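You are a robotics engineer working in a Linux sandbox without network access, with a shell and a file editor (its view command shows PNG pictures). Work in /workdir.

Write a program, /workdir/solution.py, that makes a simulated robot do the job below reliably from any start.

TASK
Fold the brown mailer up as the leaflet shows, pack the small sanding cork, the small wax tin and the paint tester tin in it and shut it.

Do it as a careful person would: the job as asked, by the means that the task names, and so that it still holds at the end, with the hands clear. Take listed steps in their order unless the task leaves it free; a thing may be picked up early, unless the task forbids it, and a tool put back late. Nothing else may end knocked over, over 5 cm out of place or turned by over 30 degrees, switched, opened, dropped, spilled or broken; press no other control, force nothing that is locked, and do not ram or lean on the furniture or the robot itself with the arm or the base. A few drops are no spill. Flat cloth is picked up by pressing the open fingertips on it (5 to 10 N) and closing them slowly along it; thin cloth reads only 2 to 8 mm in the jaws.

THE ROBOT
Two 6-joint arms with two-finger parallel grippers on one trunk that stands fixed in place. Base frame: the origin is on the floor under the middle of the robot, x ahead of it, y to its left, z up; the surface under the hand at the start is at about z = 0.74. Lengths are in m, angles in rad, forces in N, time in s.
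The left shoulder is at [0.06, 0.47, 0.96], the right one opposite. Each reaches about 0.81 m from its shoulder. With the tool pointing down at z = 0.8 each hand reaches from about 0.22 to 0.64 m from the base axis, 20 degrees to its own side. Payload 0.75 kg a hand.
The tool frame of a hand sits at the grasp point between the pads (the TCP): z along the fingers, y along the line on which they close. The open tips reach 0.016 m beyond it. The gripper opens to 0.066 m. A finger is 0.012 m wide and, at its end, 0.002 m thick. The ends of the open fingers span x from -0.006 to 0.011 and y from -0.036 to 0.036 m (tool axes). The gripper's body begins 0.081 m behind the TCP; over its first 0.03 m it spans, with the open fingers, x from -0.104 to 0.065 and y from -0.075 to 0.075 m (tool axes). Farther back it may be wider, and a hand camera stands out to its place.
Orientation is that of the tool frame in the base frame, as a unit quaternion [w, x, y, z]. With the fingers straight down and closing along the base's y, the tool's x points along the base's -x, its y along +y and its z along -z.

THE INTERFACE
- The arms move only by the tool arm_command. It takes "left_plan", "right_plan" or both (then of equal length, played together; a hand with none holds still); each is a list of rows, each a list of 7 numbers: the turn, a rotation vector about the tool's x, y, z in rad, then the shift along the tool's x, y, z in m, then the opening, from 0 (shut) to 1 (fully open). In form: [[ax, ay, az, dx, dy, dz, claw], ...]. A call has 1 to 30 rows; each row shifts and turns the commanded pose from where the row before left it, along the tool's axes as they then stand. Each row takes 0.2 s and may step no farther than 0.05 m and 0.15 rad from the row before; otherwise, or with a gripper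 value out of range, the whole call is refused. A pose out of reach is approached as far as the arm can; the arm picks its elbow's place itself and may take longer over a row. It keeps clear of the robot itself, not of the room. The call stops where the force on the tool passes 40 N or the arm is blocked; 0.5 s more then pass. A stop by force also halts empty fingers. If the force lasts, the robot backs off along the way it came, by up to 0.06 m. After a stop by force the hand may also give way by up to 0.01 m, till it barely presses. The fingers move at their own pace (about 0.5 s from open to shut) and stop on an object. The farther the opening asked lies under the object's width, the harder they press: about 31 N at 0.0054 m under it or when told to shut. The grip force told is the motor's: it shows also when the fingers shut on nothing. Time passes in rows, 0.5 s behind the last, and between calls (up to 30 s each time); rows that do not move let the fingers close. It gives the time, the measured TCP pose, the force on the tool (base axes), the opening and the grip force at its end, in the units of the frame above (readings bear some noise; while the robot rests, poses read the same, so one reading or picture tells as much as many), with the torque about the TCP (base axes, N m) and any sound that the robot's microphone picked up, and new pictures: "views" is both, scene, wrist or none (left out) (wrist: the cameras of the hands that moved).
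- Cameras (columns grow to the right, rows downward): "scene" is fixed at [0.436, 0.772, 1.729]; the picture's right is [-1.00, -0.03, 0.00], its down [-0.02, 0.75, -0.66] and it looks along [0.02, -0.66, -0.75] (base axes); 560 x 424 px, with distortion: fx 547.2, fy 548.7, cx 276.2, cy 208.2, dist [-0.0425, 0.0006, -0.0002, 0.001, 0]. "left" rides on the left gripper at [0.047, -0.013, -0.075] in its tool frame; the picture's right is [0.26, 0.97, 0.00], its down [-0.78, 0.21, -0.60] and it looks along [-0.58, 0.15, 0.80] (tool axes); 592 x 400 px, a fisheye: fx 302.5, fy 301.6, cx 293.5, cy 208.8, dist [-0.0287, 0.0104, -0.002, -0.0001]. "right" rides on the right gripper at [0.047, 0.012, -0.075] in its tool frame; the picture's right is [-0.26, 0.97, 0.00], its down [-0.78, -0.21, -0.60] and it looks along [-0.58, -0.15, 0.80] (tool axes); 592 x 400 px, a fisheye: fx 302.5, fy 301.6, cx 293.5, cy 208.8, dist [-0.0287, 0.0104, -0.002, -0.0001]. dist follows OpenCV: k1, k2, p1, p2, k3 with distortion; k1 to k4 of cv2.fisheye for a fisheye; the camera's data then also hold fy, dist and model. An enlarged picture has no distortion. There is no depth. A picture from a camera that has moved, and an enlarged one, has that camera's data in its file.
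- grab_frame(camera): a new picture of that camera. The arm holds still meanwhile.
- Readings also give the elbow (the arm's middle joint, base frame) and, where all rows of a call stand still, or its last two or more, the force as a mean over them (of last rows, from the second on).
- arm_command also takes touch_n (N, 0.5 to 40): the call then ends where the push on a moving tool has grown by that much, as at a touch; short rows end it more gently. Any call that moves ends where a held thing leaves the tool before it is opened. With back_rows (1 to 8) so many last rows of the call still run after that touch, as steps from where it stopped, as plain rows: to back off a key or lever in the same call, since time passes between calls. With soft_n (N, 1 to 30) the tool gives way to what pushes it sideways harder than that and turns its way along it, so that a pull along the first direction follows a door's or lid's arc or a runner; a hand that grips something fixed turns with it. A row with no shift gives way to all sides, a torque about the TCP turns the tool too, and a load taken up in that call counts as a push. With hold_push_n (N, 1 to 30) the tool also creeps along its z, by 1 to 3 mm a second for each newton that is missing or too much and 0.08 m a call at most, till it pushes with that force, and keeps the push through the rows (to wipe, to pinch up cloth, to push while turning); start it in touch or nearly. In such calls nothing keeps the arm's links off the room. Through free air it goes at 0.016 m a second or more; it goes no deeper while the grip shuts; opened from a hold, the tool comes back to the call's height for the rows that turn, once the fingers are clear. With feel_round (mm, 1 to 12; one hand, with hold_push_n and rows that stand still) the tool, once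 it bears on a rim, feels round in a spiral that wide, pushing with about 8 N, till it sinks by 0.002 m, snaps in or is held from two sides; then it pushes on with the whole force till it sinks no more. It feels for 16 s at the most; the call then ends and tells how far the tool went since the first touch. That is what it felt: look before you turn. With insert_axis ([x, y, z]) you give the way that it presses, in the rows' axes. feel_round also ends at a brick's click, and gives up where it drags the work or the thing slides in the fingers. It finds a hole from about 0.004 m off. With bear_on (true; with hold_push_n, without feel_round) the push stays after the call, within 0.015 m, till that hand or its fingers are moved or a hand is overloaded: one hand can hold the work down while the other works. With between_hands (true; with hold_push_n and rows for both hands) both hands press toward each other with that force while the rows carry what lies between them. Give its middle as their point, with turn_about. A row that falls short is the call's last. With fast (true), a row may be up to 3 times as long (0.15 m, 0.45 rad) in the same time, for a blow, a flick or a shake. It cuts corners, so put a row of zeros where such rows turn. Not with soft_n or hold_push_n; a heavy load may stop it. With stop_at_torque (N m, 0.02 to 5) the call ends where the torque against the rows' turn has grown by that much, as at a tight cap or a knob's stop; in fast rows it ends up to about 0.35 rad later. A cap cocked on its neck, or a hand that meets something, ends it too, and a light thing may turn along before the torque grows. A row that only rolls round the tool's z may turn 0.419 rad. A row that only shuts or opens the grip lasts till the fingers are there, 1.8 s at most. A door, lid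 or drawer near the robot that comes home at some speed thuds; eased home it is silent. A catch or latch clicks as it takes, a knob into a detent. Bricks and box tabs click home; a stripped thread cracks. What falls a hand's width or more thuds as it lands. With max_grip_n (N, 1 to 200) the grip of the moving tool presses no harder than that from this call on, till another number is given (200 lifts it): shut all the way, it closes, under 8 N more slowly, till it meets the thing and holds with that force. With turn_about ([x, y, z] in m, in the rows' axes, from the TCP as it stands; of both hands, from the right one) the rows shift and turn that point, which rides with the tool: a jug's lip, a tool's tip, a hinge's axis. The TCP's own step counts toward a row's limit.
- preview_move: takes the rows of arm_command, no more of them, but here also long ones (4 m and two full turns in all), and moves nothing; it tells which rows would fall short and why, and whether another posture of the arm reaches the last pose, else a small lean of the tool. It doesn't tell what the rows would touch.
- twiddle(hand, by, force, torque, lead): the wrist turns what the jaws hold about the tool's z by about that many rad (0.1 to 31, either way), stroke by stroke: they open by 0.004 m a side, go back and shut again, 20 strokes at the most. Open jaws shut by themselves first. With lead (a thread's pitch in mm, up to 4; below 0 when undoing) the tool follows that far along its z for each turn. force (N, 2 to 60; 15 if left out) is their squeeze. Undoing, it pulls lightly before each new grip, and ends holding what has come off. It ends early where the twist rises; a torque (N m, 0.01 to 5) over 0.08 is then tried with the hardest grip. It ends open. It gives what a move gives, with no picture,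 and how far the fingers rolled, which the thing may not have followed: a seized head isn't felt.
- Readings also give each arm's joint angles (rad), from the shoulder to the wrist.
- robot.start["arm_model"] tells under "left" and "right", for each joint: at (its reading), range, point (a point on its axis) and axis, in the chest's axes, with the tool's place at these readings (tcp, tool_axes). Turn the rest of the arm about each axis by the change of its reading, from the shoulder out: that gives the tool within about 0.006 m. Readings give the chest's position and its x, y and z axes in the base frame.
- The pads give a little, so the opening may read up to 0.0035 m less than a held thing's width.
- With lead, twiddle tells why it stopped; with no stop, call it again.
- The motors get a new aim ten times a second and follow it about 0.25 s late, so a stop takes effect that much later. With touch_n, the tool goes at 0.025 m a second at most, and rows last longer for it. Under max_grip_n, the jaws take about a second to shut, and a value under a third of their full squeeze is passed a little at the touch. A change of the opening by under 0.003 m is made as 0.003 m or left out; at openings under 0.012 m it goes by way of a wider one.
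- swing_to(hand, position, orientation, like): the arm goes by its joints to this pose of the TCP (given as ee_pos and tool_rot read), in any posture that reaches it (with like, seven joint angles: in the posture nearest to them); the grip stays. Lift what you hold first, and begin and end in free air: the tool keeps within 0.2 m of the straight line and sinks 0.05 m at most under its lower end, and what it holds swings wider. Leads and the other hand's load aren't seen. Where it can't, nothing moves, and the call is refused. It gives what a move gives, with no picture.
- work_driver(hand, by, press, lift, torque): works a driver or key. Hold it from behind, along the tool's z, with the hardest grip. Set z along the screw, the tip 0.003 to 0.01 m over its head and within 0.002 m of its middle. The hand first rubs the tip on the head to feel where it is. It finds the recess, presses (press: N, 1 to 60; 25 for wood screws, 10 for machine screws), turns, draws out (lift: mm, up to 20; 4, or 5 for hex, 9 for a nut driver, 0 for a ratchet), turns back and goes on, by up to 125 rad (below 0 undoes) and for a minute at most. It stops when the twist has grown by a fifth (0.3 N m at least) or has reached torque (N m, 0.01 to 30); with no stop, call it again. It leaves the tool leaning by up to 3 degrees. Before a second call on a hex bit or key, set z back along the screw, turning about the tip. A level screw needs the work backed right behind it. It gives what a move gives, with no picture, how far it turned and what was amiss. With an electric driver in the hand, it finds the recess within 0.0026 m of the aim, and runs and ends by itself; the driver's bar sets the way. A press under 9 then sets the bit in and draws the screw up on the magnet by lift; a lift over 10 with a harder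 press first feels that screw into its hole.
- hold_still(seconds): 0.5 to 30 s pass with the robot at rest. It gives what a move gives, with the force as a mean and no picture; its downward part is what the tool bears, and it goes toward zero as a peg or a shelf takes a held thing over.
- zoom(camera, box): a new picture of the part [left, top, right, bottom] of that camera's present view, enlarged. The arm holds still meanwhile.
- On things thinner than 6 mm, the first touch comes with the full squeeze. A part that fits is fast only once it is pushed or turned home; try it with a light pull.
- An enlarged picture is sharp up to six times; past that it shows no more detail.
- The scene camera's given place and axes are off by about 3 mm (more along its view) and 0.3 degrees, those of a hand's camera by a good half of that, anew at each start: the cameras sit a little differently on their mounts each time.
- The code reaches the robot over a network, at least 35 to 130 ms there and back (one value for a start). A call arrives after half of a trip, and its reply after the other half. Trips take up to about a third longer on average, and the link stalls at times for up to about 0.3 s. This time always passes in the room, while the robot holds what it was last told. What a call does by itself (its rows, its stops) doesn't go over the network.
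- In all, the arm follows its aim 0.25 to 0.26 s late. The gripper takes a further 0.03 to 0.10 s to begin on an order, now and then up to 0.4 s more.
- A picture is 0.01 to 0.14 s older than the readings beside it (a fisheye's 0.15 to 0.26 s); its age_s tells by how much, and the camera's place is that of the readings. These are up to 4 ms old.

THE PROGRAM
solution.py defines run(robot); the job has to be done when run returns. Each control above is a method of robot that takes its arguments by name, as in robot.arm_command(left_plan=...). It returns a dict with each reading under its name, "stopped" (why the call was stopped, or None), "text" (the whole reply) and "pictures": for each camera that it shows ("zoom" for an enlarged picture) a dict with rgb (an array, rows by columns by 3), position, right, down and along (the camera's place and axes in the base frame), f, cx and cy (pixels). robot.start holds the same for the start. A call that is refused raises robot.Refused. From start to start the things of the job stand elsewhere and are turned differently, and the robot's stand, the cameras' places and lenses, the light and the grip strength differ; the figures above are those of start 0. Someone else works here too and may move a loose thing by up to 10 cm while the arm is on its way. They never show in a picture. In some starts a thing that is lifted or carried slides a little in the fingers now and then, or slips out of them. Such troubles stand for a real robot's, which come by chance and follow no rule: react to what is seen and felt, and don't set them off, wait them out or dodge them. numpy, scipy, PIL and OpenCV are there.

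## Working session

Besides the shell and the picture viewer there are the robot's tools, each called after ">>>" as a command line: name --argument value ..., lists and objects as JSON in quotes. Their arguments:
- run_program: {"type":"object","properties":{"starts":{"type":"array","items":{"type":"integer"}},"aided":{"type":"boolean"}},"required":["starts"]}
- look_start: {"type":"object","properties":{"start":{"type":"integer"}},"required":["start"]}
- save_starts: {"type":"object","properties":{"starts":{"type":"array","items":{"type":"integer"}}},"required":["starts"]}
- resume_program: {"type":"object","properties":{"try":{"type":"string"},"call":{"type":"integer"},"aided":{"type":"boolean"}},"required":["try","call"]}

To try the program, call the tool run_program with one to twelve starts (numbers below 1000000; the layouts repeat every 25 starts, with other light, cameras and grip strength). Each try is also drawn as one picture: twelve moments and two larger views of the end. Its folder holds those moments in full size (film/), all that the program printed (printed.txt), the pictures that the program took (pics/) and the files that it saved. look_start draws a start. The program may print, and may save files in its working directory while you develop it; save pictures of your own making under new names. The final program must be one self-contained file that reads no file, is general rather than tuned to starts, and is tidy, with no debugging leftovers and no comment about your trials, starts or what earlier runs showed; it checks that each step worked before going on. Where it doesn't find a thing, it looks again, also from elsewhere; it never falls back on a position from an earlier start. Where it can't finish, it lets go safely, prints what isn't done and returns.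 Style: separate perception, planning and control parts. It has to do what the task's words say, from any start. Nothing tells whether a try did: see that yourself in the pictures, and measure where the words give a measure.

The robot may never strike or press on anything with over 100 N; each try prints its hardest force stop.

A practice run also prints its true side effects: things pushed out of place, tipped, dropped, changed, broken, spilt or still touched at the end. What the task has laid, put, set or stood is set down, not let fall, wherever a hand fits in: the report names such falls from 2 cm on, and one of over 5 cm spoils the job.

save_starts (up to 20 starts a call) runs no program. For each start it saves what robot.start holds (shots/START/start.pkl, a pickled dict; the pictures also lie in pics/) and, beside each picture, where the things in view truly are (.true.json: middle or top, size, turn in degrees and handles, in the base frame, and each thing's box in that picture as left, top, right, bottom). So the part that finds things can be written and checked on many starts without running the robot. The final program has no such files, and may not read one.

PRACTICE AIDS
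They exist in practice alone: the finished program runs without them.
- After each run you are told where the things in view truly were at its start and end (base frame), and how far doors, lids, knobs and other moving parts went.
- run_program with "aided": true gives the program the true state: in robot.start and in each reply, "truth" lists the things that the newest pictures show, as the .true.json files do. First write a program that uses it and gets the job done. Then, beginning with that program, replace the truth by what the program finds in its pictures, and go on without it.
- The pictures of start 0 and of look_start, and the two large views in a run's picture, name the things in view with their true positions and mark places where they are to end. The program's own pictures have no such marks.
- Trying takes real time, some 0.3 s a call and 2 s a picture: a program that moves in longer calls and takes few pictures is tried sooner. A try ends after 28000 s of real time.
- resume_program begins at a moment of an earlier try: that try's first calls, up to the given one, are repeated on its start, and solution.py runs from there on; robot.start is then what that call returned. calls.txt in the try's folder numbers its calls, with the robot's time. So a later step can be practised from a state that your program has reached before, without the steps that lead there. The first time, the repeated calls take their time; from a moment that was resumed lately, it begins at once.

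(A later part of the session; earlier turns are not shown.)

>>> run_program --starts '[100,104,111,117,121,109]' --aided true

```text
start 100: the program ran to its end; ended at 1273 s after 700 calls; force stops 3, the hardest at 40 N; side effects: none; picture: runs/059_start100/film.png
truly, at the start (base frame, m): brown mailer middle [0.345, -0.193, 0.741], turned -85.0 degrees; small sanding cork middle [0.631, 0.061, 0.749], turned 108.0 degrees; brown mailer inside top [0.349, -0.193, 0.743], turned -85.0 degrees; small wax tin middle [0.469, 0.051, 0.75], turned -54.0 degrees; paint tester tin middle [0.619, 0.216, 0.753], turned -112.0 degrees; brown mailer back wall middle [0.428, -0.186, 0.741], turned to -0.0 degrees (shut 90.0, open 0.0); brown mailer front wall middle [0.263, -0.201, 0.741], turned to -0.0 degrees (shut 90.0, open 0.0); brown mailer right outer wall middle [0.356, -0.311, 0.741], turned to -0.0 degrees (shut 90.0, open 0.0); brown mailer right back ear middle [0.436, -0.295, 0.741], turned to 0.0 degrees (shut 90.0, open 0.0); brown mailer left outer wall middle [0.335, -0.076, 0.741], turned to -0.0 degrees (shut 90.0, open 0.0); brown mailer right wall top middle [0.358, -0.343, 0.741], turned to 0.0 degrees (shut 90.0, open 0.0); brown mailer right front ear middle [0.273, -0.309, 0.741], turned to -0.0 degrees (shut 90.0, open 0.0); brown mailer left back ear middle [0.417, -0.078, 0.741], turned to 0.0 degrees (shut 90.0, open 0.0); brown mailer lid middle [0.509, -0.179, 0.741], turned to -0.0 degrees (shut 90.0, open 0.0); brown mailer left front ear middle [0.255, -0.092, 0.741], turned to -0.0 degrees (shut 90.0, open 0.0); brown mailer left wall top middle [0.333, -0.044, 0.741], turned to 0.0 degrees (shut 90.0,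 open 0.0)
truly, at the end (base frame, m): brown mailer middle [0.426, 0.049, 0.741], turned -91.0 degrees; small sanding cork middle [0.328, 0.497, 0.749], turned 151.0 degrees; brown mailer inside top [0.43, 0.049, 0.743], turned -91.0 degrees; small wax tin middle [0.429, 0.402, 0.75], turned -40.0 degrees; paint tester tin middle [0.331, 0.399, 0.753], turned -97.0 degrees; brown mailer left inner wall middle [0.428, 0.153, 0.8], turned to 72.0 degrees (shut 90.0, open 0.0); brown mailer left lid wing middle [0.507, 0.146, 0.85], turned to 4.9 degrees (shut 90.0, open 0.0); brown mailer left wall top middle [0.428, 0.179, 0.786], turned to 41.4 degrees (shut 90.0, open 0.0); brown mailer left front ear middle [0.394, 0.133, 0.772], turned to 93.5 degrees (shut 90.0, open 0.0); brown mailer left outer wall middle [0.428, 0.159, 0.762], turned to 44.3 degrees (shut 90.0, open 0.0); brown mailer left back ear middle [0.463, 0.134, 0.773], turned to 90.0 degrees (shut 90.0, open 0.0); brown mailer right wall top middle [0.424, -0.075, 0.791], turned to 35.8 degrees (shut 90.0, open 0.0); brown mailer right inner wall middle [0.425, -0.048, 0.804], turned to 71.7 degrees (shut 90.0, open 0.0); brown mailer tuck flap middle [0.531, 0.048, 0.922], turned to 0.0 degrees (shut 90.0, open 0.0); brown mailer right lid wing middle [0.505, -0.05, 0.849], turned to -0.8 degrees (shut 90.0, open 0.0); brown mailer lid middle [0.507, 0.048, 0.848], turned to -9.2 degrees (shut 90.0, open 0.0)
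truly, parts that move: brown mailer back wall turns from 90 (shut) to 0 (open) degrees: -0 at the start, -0 to 140.4 on the way, 88.4 at the end; brown mailer front wall turns from 90 (shut) to 0 (open) degrees: -0 at the start, -0 to 140.1 on the way, 83.3 at the end; brown mailer right outer wall turns from 90 (shut) to 0 (open) degrees: -0 at the start, -0.1 to 91.6 on the way, 52.2 at the end; brown mailer right back ear turns from 90 (shut) to 0 (open) degrees: 0 at the start, -13.3 to 168.8 on the way, 94.8 at the end; brown mailer left outer wall turns from 90 (shut) to 0 (open) degrees: -0 at the start, -0.4 to 90.6 on the way, 44.3 at the end; brown mailer right wall top turns from 90 (shut) to 0 (open) degrees: 0 at the start, 0 to 70.2 on the way, 35.8 at the end; brown mailer right front ear turns from 90 (shut) to 0 (open) degrees: -0 at the start, -16.4 to 172 on the way, 92.9 at the end; brown mailer left back ear turns from 90 (shut) to 0 (open) degrees: 0 at the start, -1.3 to 172 on the way, 90 at the end

start 104: the program ran to its end; ended at 1290 s after 758 calls; force stops 0; side effects: none; picture: runs/059_start104/film.png
truly, at the start (base frame, m): brown mailer middle [0.493, -0.242, 0.741], turned -123.0 degrees; small sanding cork middle [0.36, -0.024, 0.749], turned 121.0 degrees; brown mailer inside top [0.496, -0.244, 0.743], turned -123.0 degrees; small wax tin middle [0.326, 0.1, 0.75], turned 162.0 degrees; paint tester tin middle [0.533, 0.013, 0.753], turned -138.0 degrees; brown mailer front wall middle [0.423, -0.197, 0.741], turned to 0.0 degrees (shut 90.0, open 0.0); brown mailer right front ear middle [0.365, -0.289, 0.741], turned to -0.0 degrees (shut 90.0, open 0.0); brown mailer right outer wall middle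 [0.429, -0.341, 0.741], turned to -0.0 degrees (shut 90.0, open 0.0); brown mailer right wall top middle [0.412, -0.368, 0.741], turned to 0.0 degrees (shut 90.0, open 0.0); brown mailer right inner wall middle [0.395, -0.395, 0.741], turned to 0.0 degrees (shut 90.0, open 0.0); brown mailer left front ear middle [0.483, -0.106, 0.741], turned to -0.0 degrees (shut 90.0, open 0.0); brown mailer right back ear middle [0.503, -0.377, 0.741], turned to 0.0 degrees (shut 90.0, open 0.0); brown mailer back wall middle [0.563, -0.287, 0.741], turned to -0.0 degrees (shut 90.0, open 0.0); brown mailer left outer wall middle [0.556, -0.143, 0.741], turned to -0.0 degrees (shut 90.0, open 0.0); brown mailer left wall top middle [0.574, -0.116, 0.741], turned to 0.0 degrees (shut 90.0, open 0.0); brown mailer left back ear middle [0.62, -0.195, 0.741], turned to 0.0 degrees (shut 90.0, open 0.0)
truly, at the end (base frame, m): brown mailer middle [0.477, 0.029, 0.741], turned -125.0 degrees; small sanding cork middle [0.452, -0.012, 0.752], turned 59.0 degrees; brown mailer inside top [0.48, 0.026, 0.743], turned -125.0 degrees; small wax tin middle [0.488, 0.076, 0.753], turned 79.0 degrees; paint tester tin middle [0.501, 0.017, 0.756], turned 119.0 degrees; brown mailer tuck flap middle [0.465, 0.037, 0.9], turned to 53.9 degrees (shut 90.0, open 0.0); brown mailer right lid wing middle [0.444, -0.041, 0.839], turned to 92.7 degrees (shut 90.0, open 0.0); brown mailer left lid wing middle [0.53, 0.084, 0.839], turned to 93.4 degrees (shut 90.0, open 0.0); brown mailer left wall top middle [0.525, 0.099, 0.8], turned to 80.7 degrees (shut 90.0, open 0.0); brown mailer right wall top middle [0.429, -0.042, 0.8], turned to 83.0 degrees (shut 90.0, open 0.0); brown mailer front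 wall middle [0.432, 0.059, 0.77], turned to 89.7 degrees (shut 90.0, open 0.0); brown mailer right outer wall middle [0.427, -0.044, 0.771], turned to 89.6 degrees (shut 90.0, open 0.0); brown mailer left inner wall middle [0.523, 0.096, 0.772], turned to 98.5 degrees (shut 90.0, open 0.0); brown mailer left outer wall middle [0.527, 0.102, 0.771], turned to 89.6 degrees (shut 90.0, open 0.0); brown mailer right inner wall middle [0.431, -0.038, 0.772], turned to 96.2 degrees (shut 90.0, open 0.0); brown mailer lid middle [0.503, 0.011, 0.847], turned to 23.6 degrees (shut 90.0, open 0.0)
truly, parts that move: brown mailer front wall turns from 90 (shut) to 0 (open) degrees: 0 at the start, 0 to 140.5 on the way, 89.7 at the end; brown mailer right front ear turns from 90 (shut) to 0 (open) degrees: -0 at the start, -16.6 to 171.5 on the way, 89.6 at the end; brown mailer right outer wall turns from 90 (shut) to 0 (open) degrees: -0 at the start, -1.5 to 90.5 on the way, 89.6 at the end; brown mailer right wall top turns from 90 (shut) to 0 (open) degrees: 0 at the start, 0 to 99.1 on the way, 83 at the end; brown mailer right inner wall turns from 90 (shut) to 0 (open) degrees: 0 at the start, 0 to 103.8 on the way, 96.2 at the end; brown mailer left front ear turns from 90 (shut) to 0 (open) degrees: -0 at the start, -12.6 to 169.3 on the way, 89.5 at the end; brown mailer right back ear turns from 90 (shut) to 0 (open) degrees: 0 at the start, -16.3 to 168.7 on the way, 89.5 at the end; brown mailer back wall turns from 90 (shut) to 0 (open) degrees: -0 at the start, -0 to 141.4 on the way, 90.6 at the end

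start 111: the program ran to its end; ended at 1317 s after 754 calls; force stops 0; side effects: none; picture: runs/059_start111/film.png
truly, at the start (base frame, m): brown mailer middle [0.326, -0.136, 0.741], turned -72.0 degrees; small sanding cork middle [0.311, 0.147, 0.749], turned 27.0 degrees; brown mailer inside top [0.33, -0.135, 0.743], turned -72.0 degrees; small wax tin middle [0.283, 0.026, 0.753], turned -12.0 degrees; paint tester tin middle [0.408, 0.154, 0.753], turned 133.0 degrees; brown mailer left inner wall middle [0.27, 0.037, 0.741], turned to 0.0 degrees (shut 90.0, open 0.0); brown mailer left back ear middle [0.37, -0.008, 0.741], turned to 0.0 degrees (shut 90.0, open 0.0); brown mailer left wall top middle [0.28, 0.006, 0.741], turned to 0.0 degrees (shut 90.0, open 0.0); brown mailer left outer wall middle [0.29, -0.024, 0.741], turned to -0.0 degrees (shut 90.0, open 0.0); brown mailer left lid wing middle [0.453, 0.008, 0.741], turned to 0.0 degrees (shut 90.0, open 0.0); brown mailer front wall middle [0.247, -0.162, 0.742], turned to -0.0 degrees (shut 90.0, open 0.0); brown mailer back wall middle [0.405, -0.111, 0.741], turned to -0.0 degrees (shut 90.0, open 0.0); brown mailer right outer wall middle [0.362, -0.248, 0.741], turned to 0.0 degrees (shut 90.0, open 0.0); brown mailer right front ear middle [0.282, -0.265, 0.741], turned to -0.0 degrees (shut 90.0, open 0.0); brown mailer left front ear middle [0.215, -0.058, 0.742], turned to -0.0 degrees (shut 90.0, open 0.0); brown mailer right back ear middle [0.437, -0.215, 0.741], turned to 0.0 degrees (shut 90.0, open 0.0)
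truly, at the end (base frame, m): brown mailer middle [0.453, 0.025, 0.741], turned -116.0 degrees; small sanding cork middle [0.438, -0.02, 0.752], turned -112.0 degrees; brown mailer inside top [0.456, 0.023, 0.743], turned -116.0 degrees; small wax tin middle [0.457, 0.074, 0.753], turned -88.0 degrees; paint tester tin middle [0.477, 0.019, 0.756], turned 38.0 degrees; brown mailer left wall top middle [0.49, 0.102, 0.8], turned to 79.3 degrees (shut 90.0, open 0.0); brown mailer right wall top middle [0.416, -0.052, 0.8], turned to 83.7 degrees (shut 90.0, open 0.0); brown mailer left outer wall middle [0.491, 0.105, 0.771], turned to 89.6 degrees (shut 90.0, open 0.0); brown mailer right outer wall middle [0.414, -0.055, 0.771], turned to 89.5 degrees (shut 90.0, open 0.0); brown mailer right front ear middle [0.388, -0.038, 0.769], turned to 89.5 degrees (shut 90.0, open 0.0); brown mailer left inner wall middle [0.488, 0.098, 0.772], turned to 99.8 degrees (shut 90.0, open 0.0); brown mailer left lid wing middle [0.519, 0.077, 0.854], turned to 94.8 degrees (shut 90.0, open 0.0); brown mailer right inner wall middle [0.417, -0.048, 0.772], turned to 95.6 degrees (shut 90.0, open 0.0); brown mailer right lid wing middle [0.453, -0.06, 0.854], turned to 92.0 degrees (shut 90.0, open 0.0); gilt ornament middle [0.555, 0.355, 0.746], turned 0.0 degrees; brown mailer front wall middle [0.404, 0.049, 0.77], turned to 89.7 degrees (shut 90.0, open 0.0)
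truly, parts that move: brown mailer left inner wall turns from 90 (shut) to 0 (open) degrees: 0 at the start, -0.1 to 110.5 on the way, 99.8 at the end; brown mailer left back ear turns from 90 (shut) to 0 (open) degrees: 0 at the start, -1.3 to 168.4 on the way, 89.5 at the end; brown mailer left wall top turns from 90 (shut) to 0 (open) degrees: 0 at the start, 0 to 90.5 on the way, 79.3 at the end; brown mailer left outer wall turns from 90 (shut) to 0 (open) degrees: -0 at the start, -0.6 to 90.6 on the way, 89.6 at the end; brown mailer left lid wing turns from 90 (shut) to 0 (open) degrees: 0 at the start, -1.4 to 171.4 on the way, 94.8 at the end; brown mailer front wall turns from 90 (shut) to 0 (open) degrees: -0 at the start, -0 to 140.4 on the way, 89.7 at the end; brown mailer back wall turns from 90 (shut) to 0 (open) degrees: -0 at the start, -0 to 140.4 on the way, 89.5 at the end; brown mailer right outer wall turns from 90 (shut) to 0 (open) degrees: 0 at the start, -1.2 to 90.5 on the way, 89.5 at the end

start 117: the program ran to its end; ended at 978 s after 570 calls; force stops 4, the hardest at 40 N; side effects: none; picture: runs/059_start117/film.png
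truly, at the start (base frame, m): brown mailer middle [0.343, -0.159, 0.741], turned -60.0 degrees; small sanding cork middle [0.371, 0.151, 0.749], turned -135.0 degrees; brown mailer inside top [0.346, -0.157, 0.743], turned -60.0 degrees; small wax tin middle [0.503, 0.277, 0.75], turned -179.0 degrees; paint tester tin middle [0.322, 0.234, 0.753], turned 2.0 degrees; brown mailer left outer wall middle [0.284, -0.057, 0.741], turned to -0.0 degrees (shut 90.0, open 0.0); brown mailer left wall top middle [0.267, -0.029, 0.741], turned to 0.0 degrees (shut 90.0, open 0.0); brown mailer left front ear middle [0.218, -0.106, 0.741], turned to -0.0 degrees (shut 90.0, open 0.0); brown mailer left inner wall middle [0.251, -0.002, 0.741], turned to 0.0 degrees (shut 90.0, open 0.0); brown mailer left back ear middle [0.359, -0.024, 0.741], turned to 0.0 degrees (shut 90.0, open 0.0); brown mailer front wall middle [0.272, -0.2, 0.741], turned to 0.0 degrees (shut 90.0, open 0.0); brown mailer back wall middle [0.415, -0.117, 0.741], turned to -0.0 degrees (shut 90.0, open 0.0); brown mailer left lid wing middle [0.436, 0.009, 0.741], turned to 0.0 degrees (shut 90.0, open 0.0); brown mailer lid middle [0.485, -0.076, 0.741], turned to -0.0 degrees (shut 90.0, open 0.0); brown mailer right outer wall middle [0.402, -0.26, 0.741], turned to -0.0 degrees (shut 90.0, open 0.0); brown mailer right front ear middle [0.327, -0.294, 0.741], turned to -0.0 degrees (shut 90.0, open 0.0)
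truly, at the end (base frame, m): brown mailer middle [0.457, -0.046, 0.741], turned -103.0 degrees; small sanding cork middle [0.43, 0.401, 0.749], turned 151.0 degrees; brown mailer inside top [0.461, -0.047, 0.743], turned -103.0 degrees; small wax tin middle [0.329, 0.398, 0.75], turned -164.0 degrees; paint tester tin middle [0.33, 0.497, 0.753], turned 16.0 degrees; brown mailer right lid wing middle [0.504, -0.157, 0.851], turned to 0.3 degrees (shut 90.0, open 0.0); brown mailer right front ear middle [0.406, -0.121, 0.772], turned to 91.5 degrees (shut 90.0, open 0.0); brown mailer right inner wall middle [0.417, -0.223, 0.743], turned to 0.4 degrees (shut 90.0, open 0.0); brown mailer right back ear middle [0.471, -0.137, 0.772], turned to 88.6 degrees (shut 90.0, open 0.0); brown mailer right wall top middle [0.424, -0.192, 0.742], turned to 0.9 degrees (shut 90.0, open 0.0); brown mailer right outer wall middle [0.431, -0.161, 0.742], turned to 0.6 degrees (shut 90.0, open 0.0); brown mailer tuck flap middle [0.537, -0.064, 0.928], turned to -0.0 degrees (shut 90.0, open 0.0); brown mailer left wall top middle [0.484, 0.074, 0.791], turned to 49.4 degrees (shut 90.0, open 0.0); brown mailer lid middle [0.525, -0.062, 0.851], turned to -0.9 degrees (shut 90.0, open 0.0); brown mailer left inner wall middle [0.479, 0.05, 0.809], turned to 45.7 degrees (shut 90.0, open 0.0); brown mailer left front ear middle [0.443, 0.043, 0.772], turned to 93.5 degrees (shut 90.0, open 0.0)
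truly, parts that move: brown mailer left outer wall turns from 90 (shut) to 0 (open) degrees: -0 at the start, -0.5 to 90.6 on the way, 80.7 at the end; brown mailer left wall top turns from 90 (shut) to 0 (open) degrees: 0 at the start, 0 to 92 on the way, 49.4 at the end; brown mailer left front ear turns from 90 (shut) to 0 (open) degrees: -0 at the start, -9.1 to 168.4 on the way, 93.5 at the end; brown mailer left inner wall turns from 90 (shut) to 0 (open) degrees: 0 at the start, 0 to 111.3 on the way, 45.7 at the end; brown mailer left back ear turns from 90 (shut) to 0 (open) degrees: 0 at the start, -2.1 to 169.4 on the way, 91.6 at the end; brown mailer front wall turns from 90 (shut) to 0 (open) degrees: 0 at the start, 0 to 140.5 on the way, 83.6 at the end; brown mailer back wall turns from 90 (shut) to 0 (open) degrees: -0 at the start, -0.1 to 140.8 on the way, 82 at the end; brown mailer left lid wing turns from 90 (shut) to 0 (open) degrees: 0 at the start, -2.3 to 0.4 on the way, -1.3 at the end

start 121: the program ran to its end; ended at 1101 s after 608 calls; force stops 3, the hardest at 40 N; side effects: none; picture: runs/059_start121/film.png
truly, at the start (base frame, m): brown mailer middle [0.416, -0.153, 0.742], turned -175.0 degrees; small sanding cork middle [0.412, 0.107, 0.749], turned 56.0 degrees; brown mailer inside top [0.416, -0.157, 0.743], turned -175.0 degrees; small wax tin middle [0.311, 0.18, 0.75], turned 62.0 degrees; paint tester tin middle [0.422, 0.195, 0.753], turned 126.0 degrees; brown mailer right outer wall middle [0.298, -0.163, 0.742], turned to -0.0 degrees (shut 90.0, open 0.0); brown mailer right wall top middle [0.266, -0.166, 0.742], turned to -0.0 degrees (shut 90.0, open 0.0); brown mailer right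 front ear middle [0.301, -0.081, 0.742], turned to 0.0 degrees (shut 90.0, open 0.0); brown mailer right back ear middle [0.314, -0.244, 0.742], turned to -0.0 degrees (shut 90.0, open 0.0); brown mailer right inner wall middle [0.235, -0.168, 0.742], turned to -0.0 degrees (shut 90.0, open 0.0); brown mailer front wall middle [0.409, -0.071, 0.742], turned to -0.0 degrees (shut 90.0, open 0.0); brown mailer back wall middle [0.422, -0.236, 0.742], turned to -0.0 degrees (shut 90.0, open 0.0); brown mailer right lid wing middle [0.331, -0.326, 0.742], turned to -0.0 degrees (shut 90.0, open 0.0); brown mailer lid middle [0.429, -0.317, 0.742], turned to 0.0 degrees (shut 90.0, open 0.0); brown mailer left outer wall middle [0.533, -0.144, 0.742], turned to -0.0 degrees (shut 90.0, open 0.0); brown mailer left front ear middle [0.517, -0.063, 0.742], turned to -0.0 degrees (shut 90.0, open 0.0)
truly, at the end (base frame, m): brown mailer middle [0.447, -0.048, 0.741], turned -101.0 degrees; small sanding cork middle [0.43, 0.397, 0.749], turned -30.0 degrees; brown mailer inside top [0.451, -0.049, 0.743], turned -101.0 degrees; small wax tin middle [0.33, 0.499, 0.75], turned 77.0 degrees; paint tester tin middle [0.33, 0.399, 0.753], turned 141.0 degrees; brown mailer right lid wing middle [0.496, -0.158, 0.852], turned to 1.0 degrees (shut 90.0, open 0.0); brown mailer right front ear middle [0.398, -0.123, 0.772], turned to 95.0 degrees (shut 90.0, open 0.0); brown mailer right back ear middle [0.464, -0.138, 0.772], turned to 90.2 degrees (shut 90.0, open 0.0); brown mailer right inner wall middle [0.412, -0.226, 0.743], turned to 0.2 degrees (shut 90.0, open 0.0); brown mailer right wall top middle [0.418, -0.195, 0.742], turned to 0.7 degrees (shut 90.0, open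 0.0); brown mailer tuck flap middle [0.526, -0.064, 0.928], turned to -0.0 degrees (shut 90.0, open 0.0); brown mailer right outer wall middle [0.424, -0.163, 0.742], turned to 0.7 degrees (shut 90.0, open 0.0); brown mailer lid middle [0.515, -0.061, 0.851], turned to -0.9 degrees (shut 90.0, open 0.0); brown mailer left wall top middle [0.471, 0.073, 0.791], turned to 45.6 degrees (shut 90.0, open 0.0); brown mailer left inner wall middle [0.466, 0.046, 0.802], turned to 66.8 degrees (shut 90.0, open 0.0); brown mailer left front ear middle [0.43, 0.041, 0.772], turned to 92.8 degrees (shut 90.0, open 0.0)
truly, parts that move: brown mailer right outer wall turns from 90 (shut) to 0 (open) degrees: -0 at the start, -0.9 to 2.4 on the way, 0.7 at the end; brown mailer right wall top turns from 90 (shut) to 0 (open) degrees: -0 at the start, -0 to 1.3 on the way, 0.7 at the end; brown mailer right front ear turns from 90 (shut) to 0 (open) degrees: 0 at the start, -17.4 to 172 on the way, 95 at the end; brown mailer right back ear turns from 90 (shut) to 0 (open) degrees: -0 at the start, -17.9 to 170 on the way, 90.2 at the end; brown mailer right inner wall turns from 90 (shut) to 0 (open) degrees: -0 at the start, -0 to 0.3 on the way, 0.2 at the end; brown mailer front wall turns from 90 (shut) to 0 (open) degrees: -0 at the start, -0 to 140.4 on the way, 83.2 at the end; brown mailer back wall turns from 90 (shut) to 0 (open) degrees: -0 at the start, -0.1 to 141.3 on the way, 82.4 at the end; brown mailer right lid wing turns from 90 (shut) to 0 (open) degrees: -0 at the start, -0 to 1.4 on the way, 1 at the end

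start 109: the program ran to its end; ended at 1228 s after 712 calls; force stops 0; side effects: wm box left side is still touched; wm box left roll is still touched; picture: runs/059_start109/film.png
truly, at the start (base frame, m): brown mailer middle [0.33, -0.315, 0.742], turned -67.0 degrees; small sanding cork middle [0.294, 0.206, 0.749], turned 86.0 degrees; brown mailer inside top [0.333, -0.314, 0.743], turned -67.0 degrees; small wax tin middle [0.316, 0.032, 0.75], turned 12.0 degrees; paint tester tin middle [0.497, -0.028, 0.753], turned -148.0 degrees; brown mailer right outer wall middle [0.376, -0.424, 0.742], turned to -0.0 degrees (shut 90.0, open 0.0); brown mailer right wall top middle [0.389, -0.453, 0.742], turned to -0.0 degrees (shut 90.0, open 0.0); brown mailer right back ear middle [0.447, -0.383, 0.742], turned to -0.0 degrees (shut 90.0, open 0.0); brown mailer right inner wall middle [0.401, -0.483, 0.742], turned to -0.0 degrees (shut 90.0, open 0.0); brown mailer right front ear middle [0.297, -0.447, 0.742], turned to -0.0 degrees (shut 90.0, open 0.0); brown mailer back wall middle [0.406, -0.283, 0.742], turned to -0.0 degrees (shut 90.0, open 0.0); brown mailer front wall middle [0.254, -0.348, 0.742], turned to -0.0 degrees (shut 90.0, open 0.0); brown mailer left inner wall middle [0.258, -0.148, 0.742], turned to -0.0 degrees (shut 90.0, open 0.0); brown mailer left lid wing middle [0.443, -0.16, 0.742], turned to -0.0 degrees (shut 90.0, open 0.0); brown mailer right lid wing middle [0.52, -0.341, 0.742], turned to -0.0 degrees (shut 90.0, open 0.0); brown mailer left back ear middle [0.362, -0.184, 0.742], turned to -0.0 degrees (shut 90.0, open 0.0)
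truly, at the end (base frame, m): brown mailer middle [0.425, 0.03, 0.741], turned -90.0 degrees; small sanding cork middle [0.425, -0.016, 0.752], turned 94.0 degrees; brown mailer inside top [0.429, 0.03, 0.743], turned -90.0 degrees; small wax tin middle [0.405, 0.076, 0.753], turned -29.0 degrees; paint tester tin middle [0.448, 0.037, 0.756], turned 147.0 degrees; brown mailer left wall top middle [0.425, 0.115, 0.8], turned to 81.7 degrees (shut 90.0, open 0.0); brown mailer left outer wall middle [0.425, 0.118, 0.771], turned to 90.4 degrees (shut 90.0, open 0.0); brown mailer left inner wall middle [0.425, 0.111, 0.772], turned to 97.6 degrees (shut 90.0, open 0.0); brown mailer left front ear middle [0.395, 0.115, 0.769], turned to 90.3 degrees (shut 90.0, open 0.0); brown mailer left lid wing middle [0.481, 0.128, 0.853], turned to 0.0 degrees (shut 90.0, open 0.0); brown mailer front wall middle [0.371, 0.031, 0.77], turned to 90.0 degrees (shut 90.0, open 0.0); brown mailer lid middle [0.48, 0.03, 0.852], turned to -0.5 degrees (shut 90.0, open 0.0); brown mailer back wall middle [0.479, 0.03, 0.771], turned to 89.4 degrees (shut 90.0, open 0.0); brown mailer tuck flap middle [0.482, 0.03, 0.93], turned to -0.0 degrees (shut 90.0, open 0.0); brown mailer right lid wing middle [0.459, -0.044, 0.853], turned to 97.6 degrees (shut 90.0, open 0.0); brown mailer right wall top middle [0.424, -0.055, 0.8], turned to 83.3 degrees (shut 90.0, open 0.0)
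truly, parts that move: brown mailer right outer wall turns from 90 (shut) to 0 (open) degrees: -0 at the start, -0.3 to 90.5 on the way, 89.5 at the end; brown mailer right wall top turns from 90 (shut) to 0 (open) degrees: -0 at the start, -0 to 99 on the way, 83.3 at the end; brown mailer right back ear turns from 90 (shut) to 0 (open) degrees: -0 at the start, -15.1 to 168.8 on the way, 89.5 at the end; brown mailer right inner wall turns from 90 (shut) to 0 (open) degrees: -0 at the start, -0 to 108.4 on the way, 95.9 at the end; brown mailer right front ear turns from 90 (shut) to 0 (open) degrees: -0 at the start, -16.7 to 170.1 on the way, 89.5 at the end; brown mailer back wall turns from 90 (shut) to 0 (open) degrees: -0 at the start, -0 to 140.7 on the way, 89.4 at the end; brown mailer front wall turns from 90 (shut) to 0 (open) degrees: -0 at the start, -0 to 140.7 on the way, 90 at the end; brown mailer left inner wall turns from 90 (shut) to 0 (open) degrees: -0 at the start, -0.1 to 110.2 on the way, 97.6 at the end
```

```bash
cd /workdir; ls; wc -l src/*; ls runs | tail -12
```

```text
exp
last.sh
mk.sh
old
pics
runs
shots
solution.py
src
start0
tools
view
  236 src/a_geom.py
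  147 src/b_model.py
  463 src/c_percept.py
  458 src/d_plan.py
  109 src/d_room.py
  219 src/e_control.py
  470 src/f_job.py
 2102 total
058_start100
058_start104
058_start108
058_start111
058_start117
058_start123
059_start100
059_start104
059_start109
059_start111
059_start117
059_start121
```

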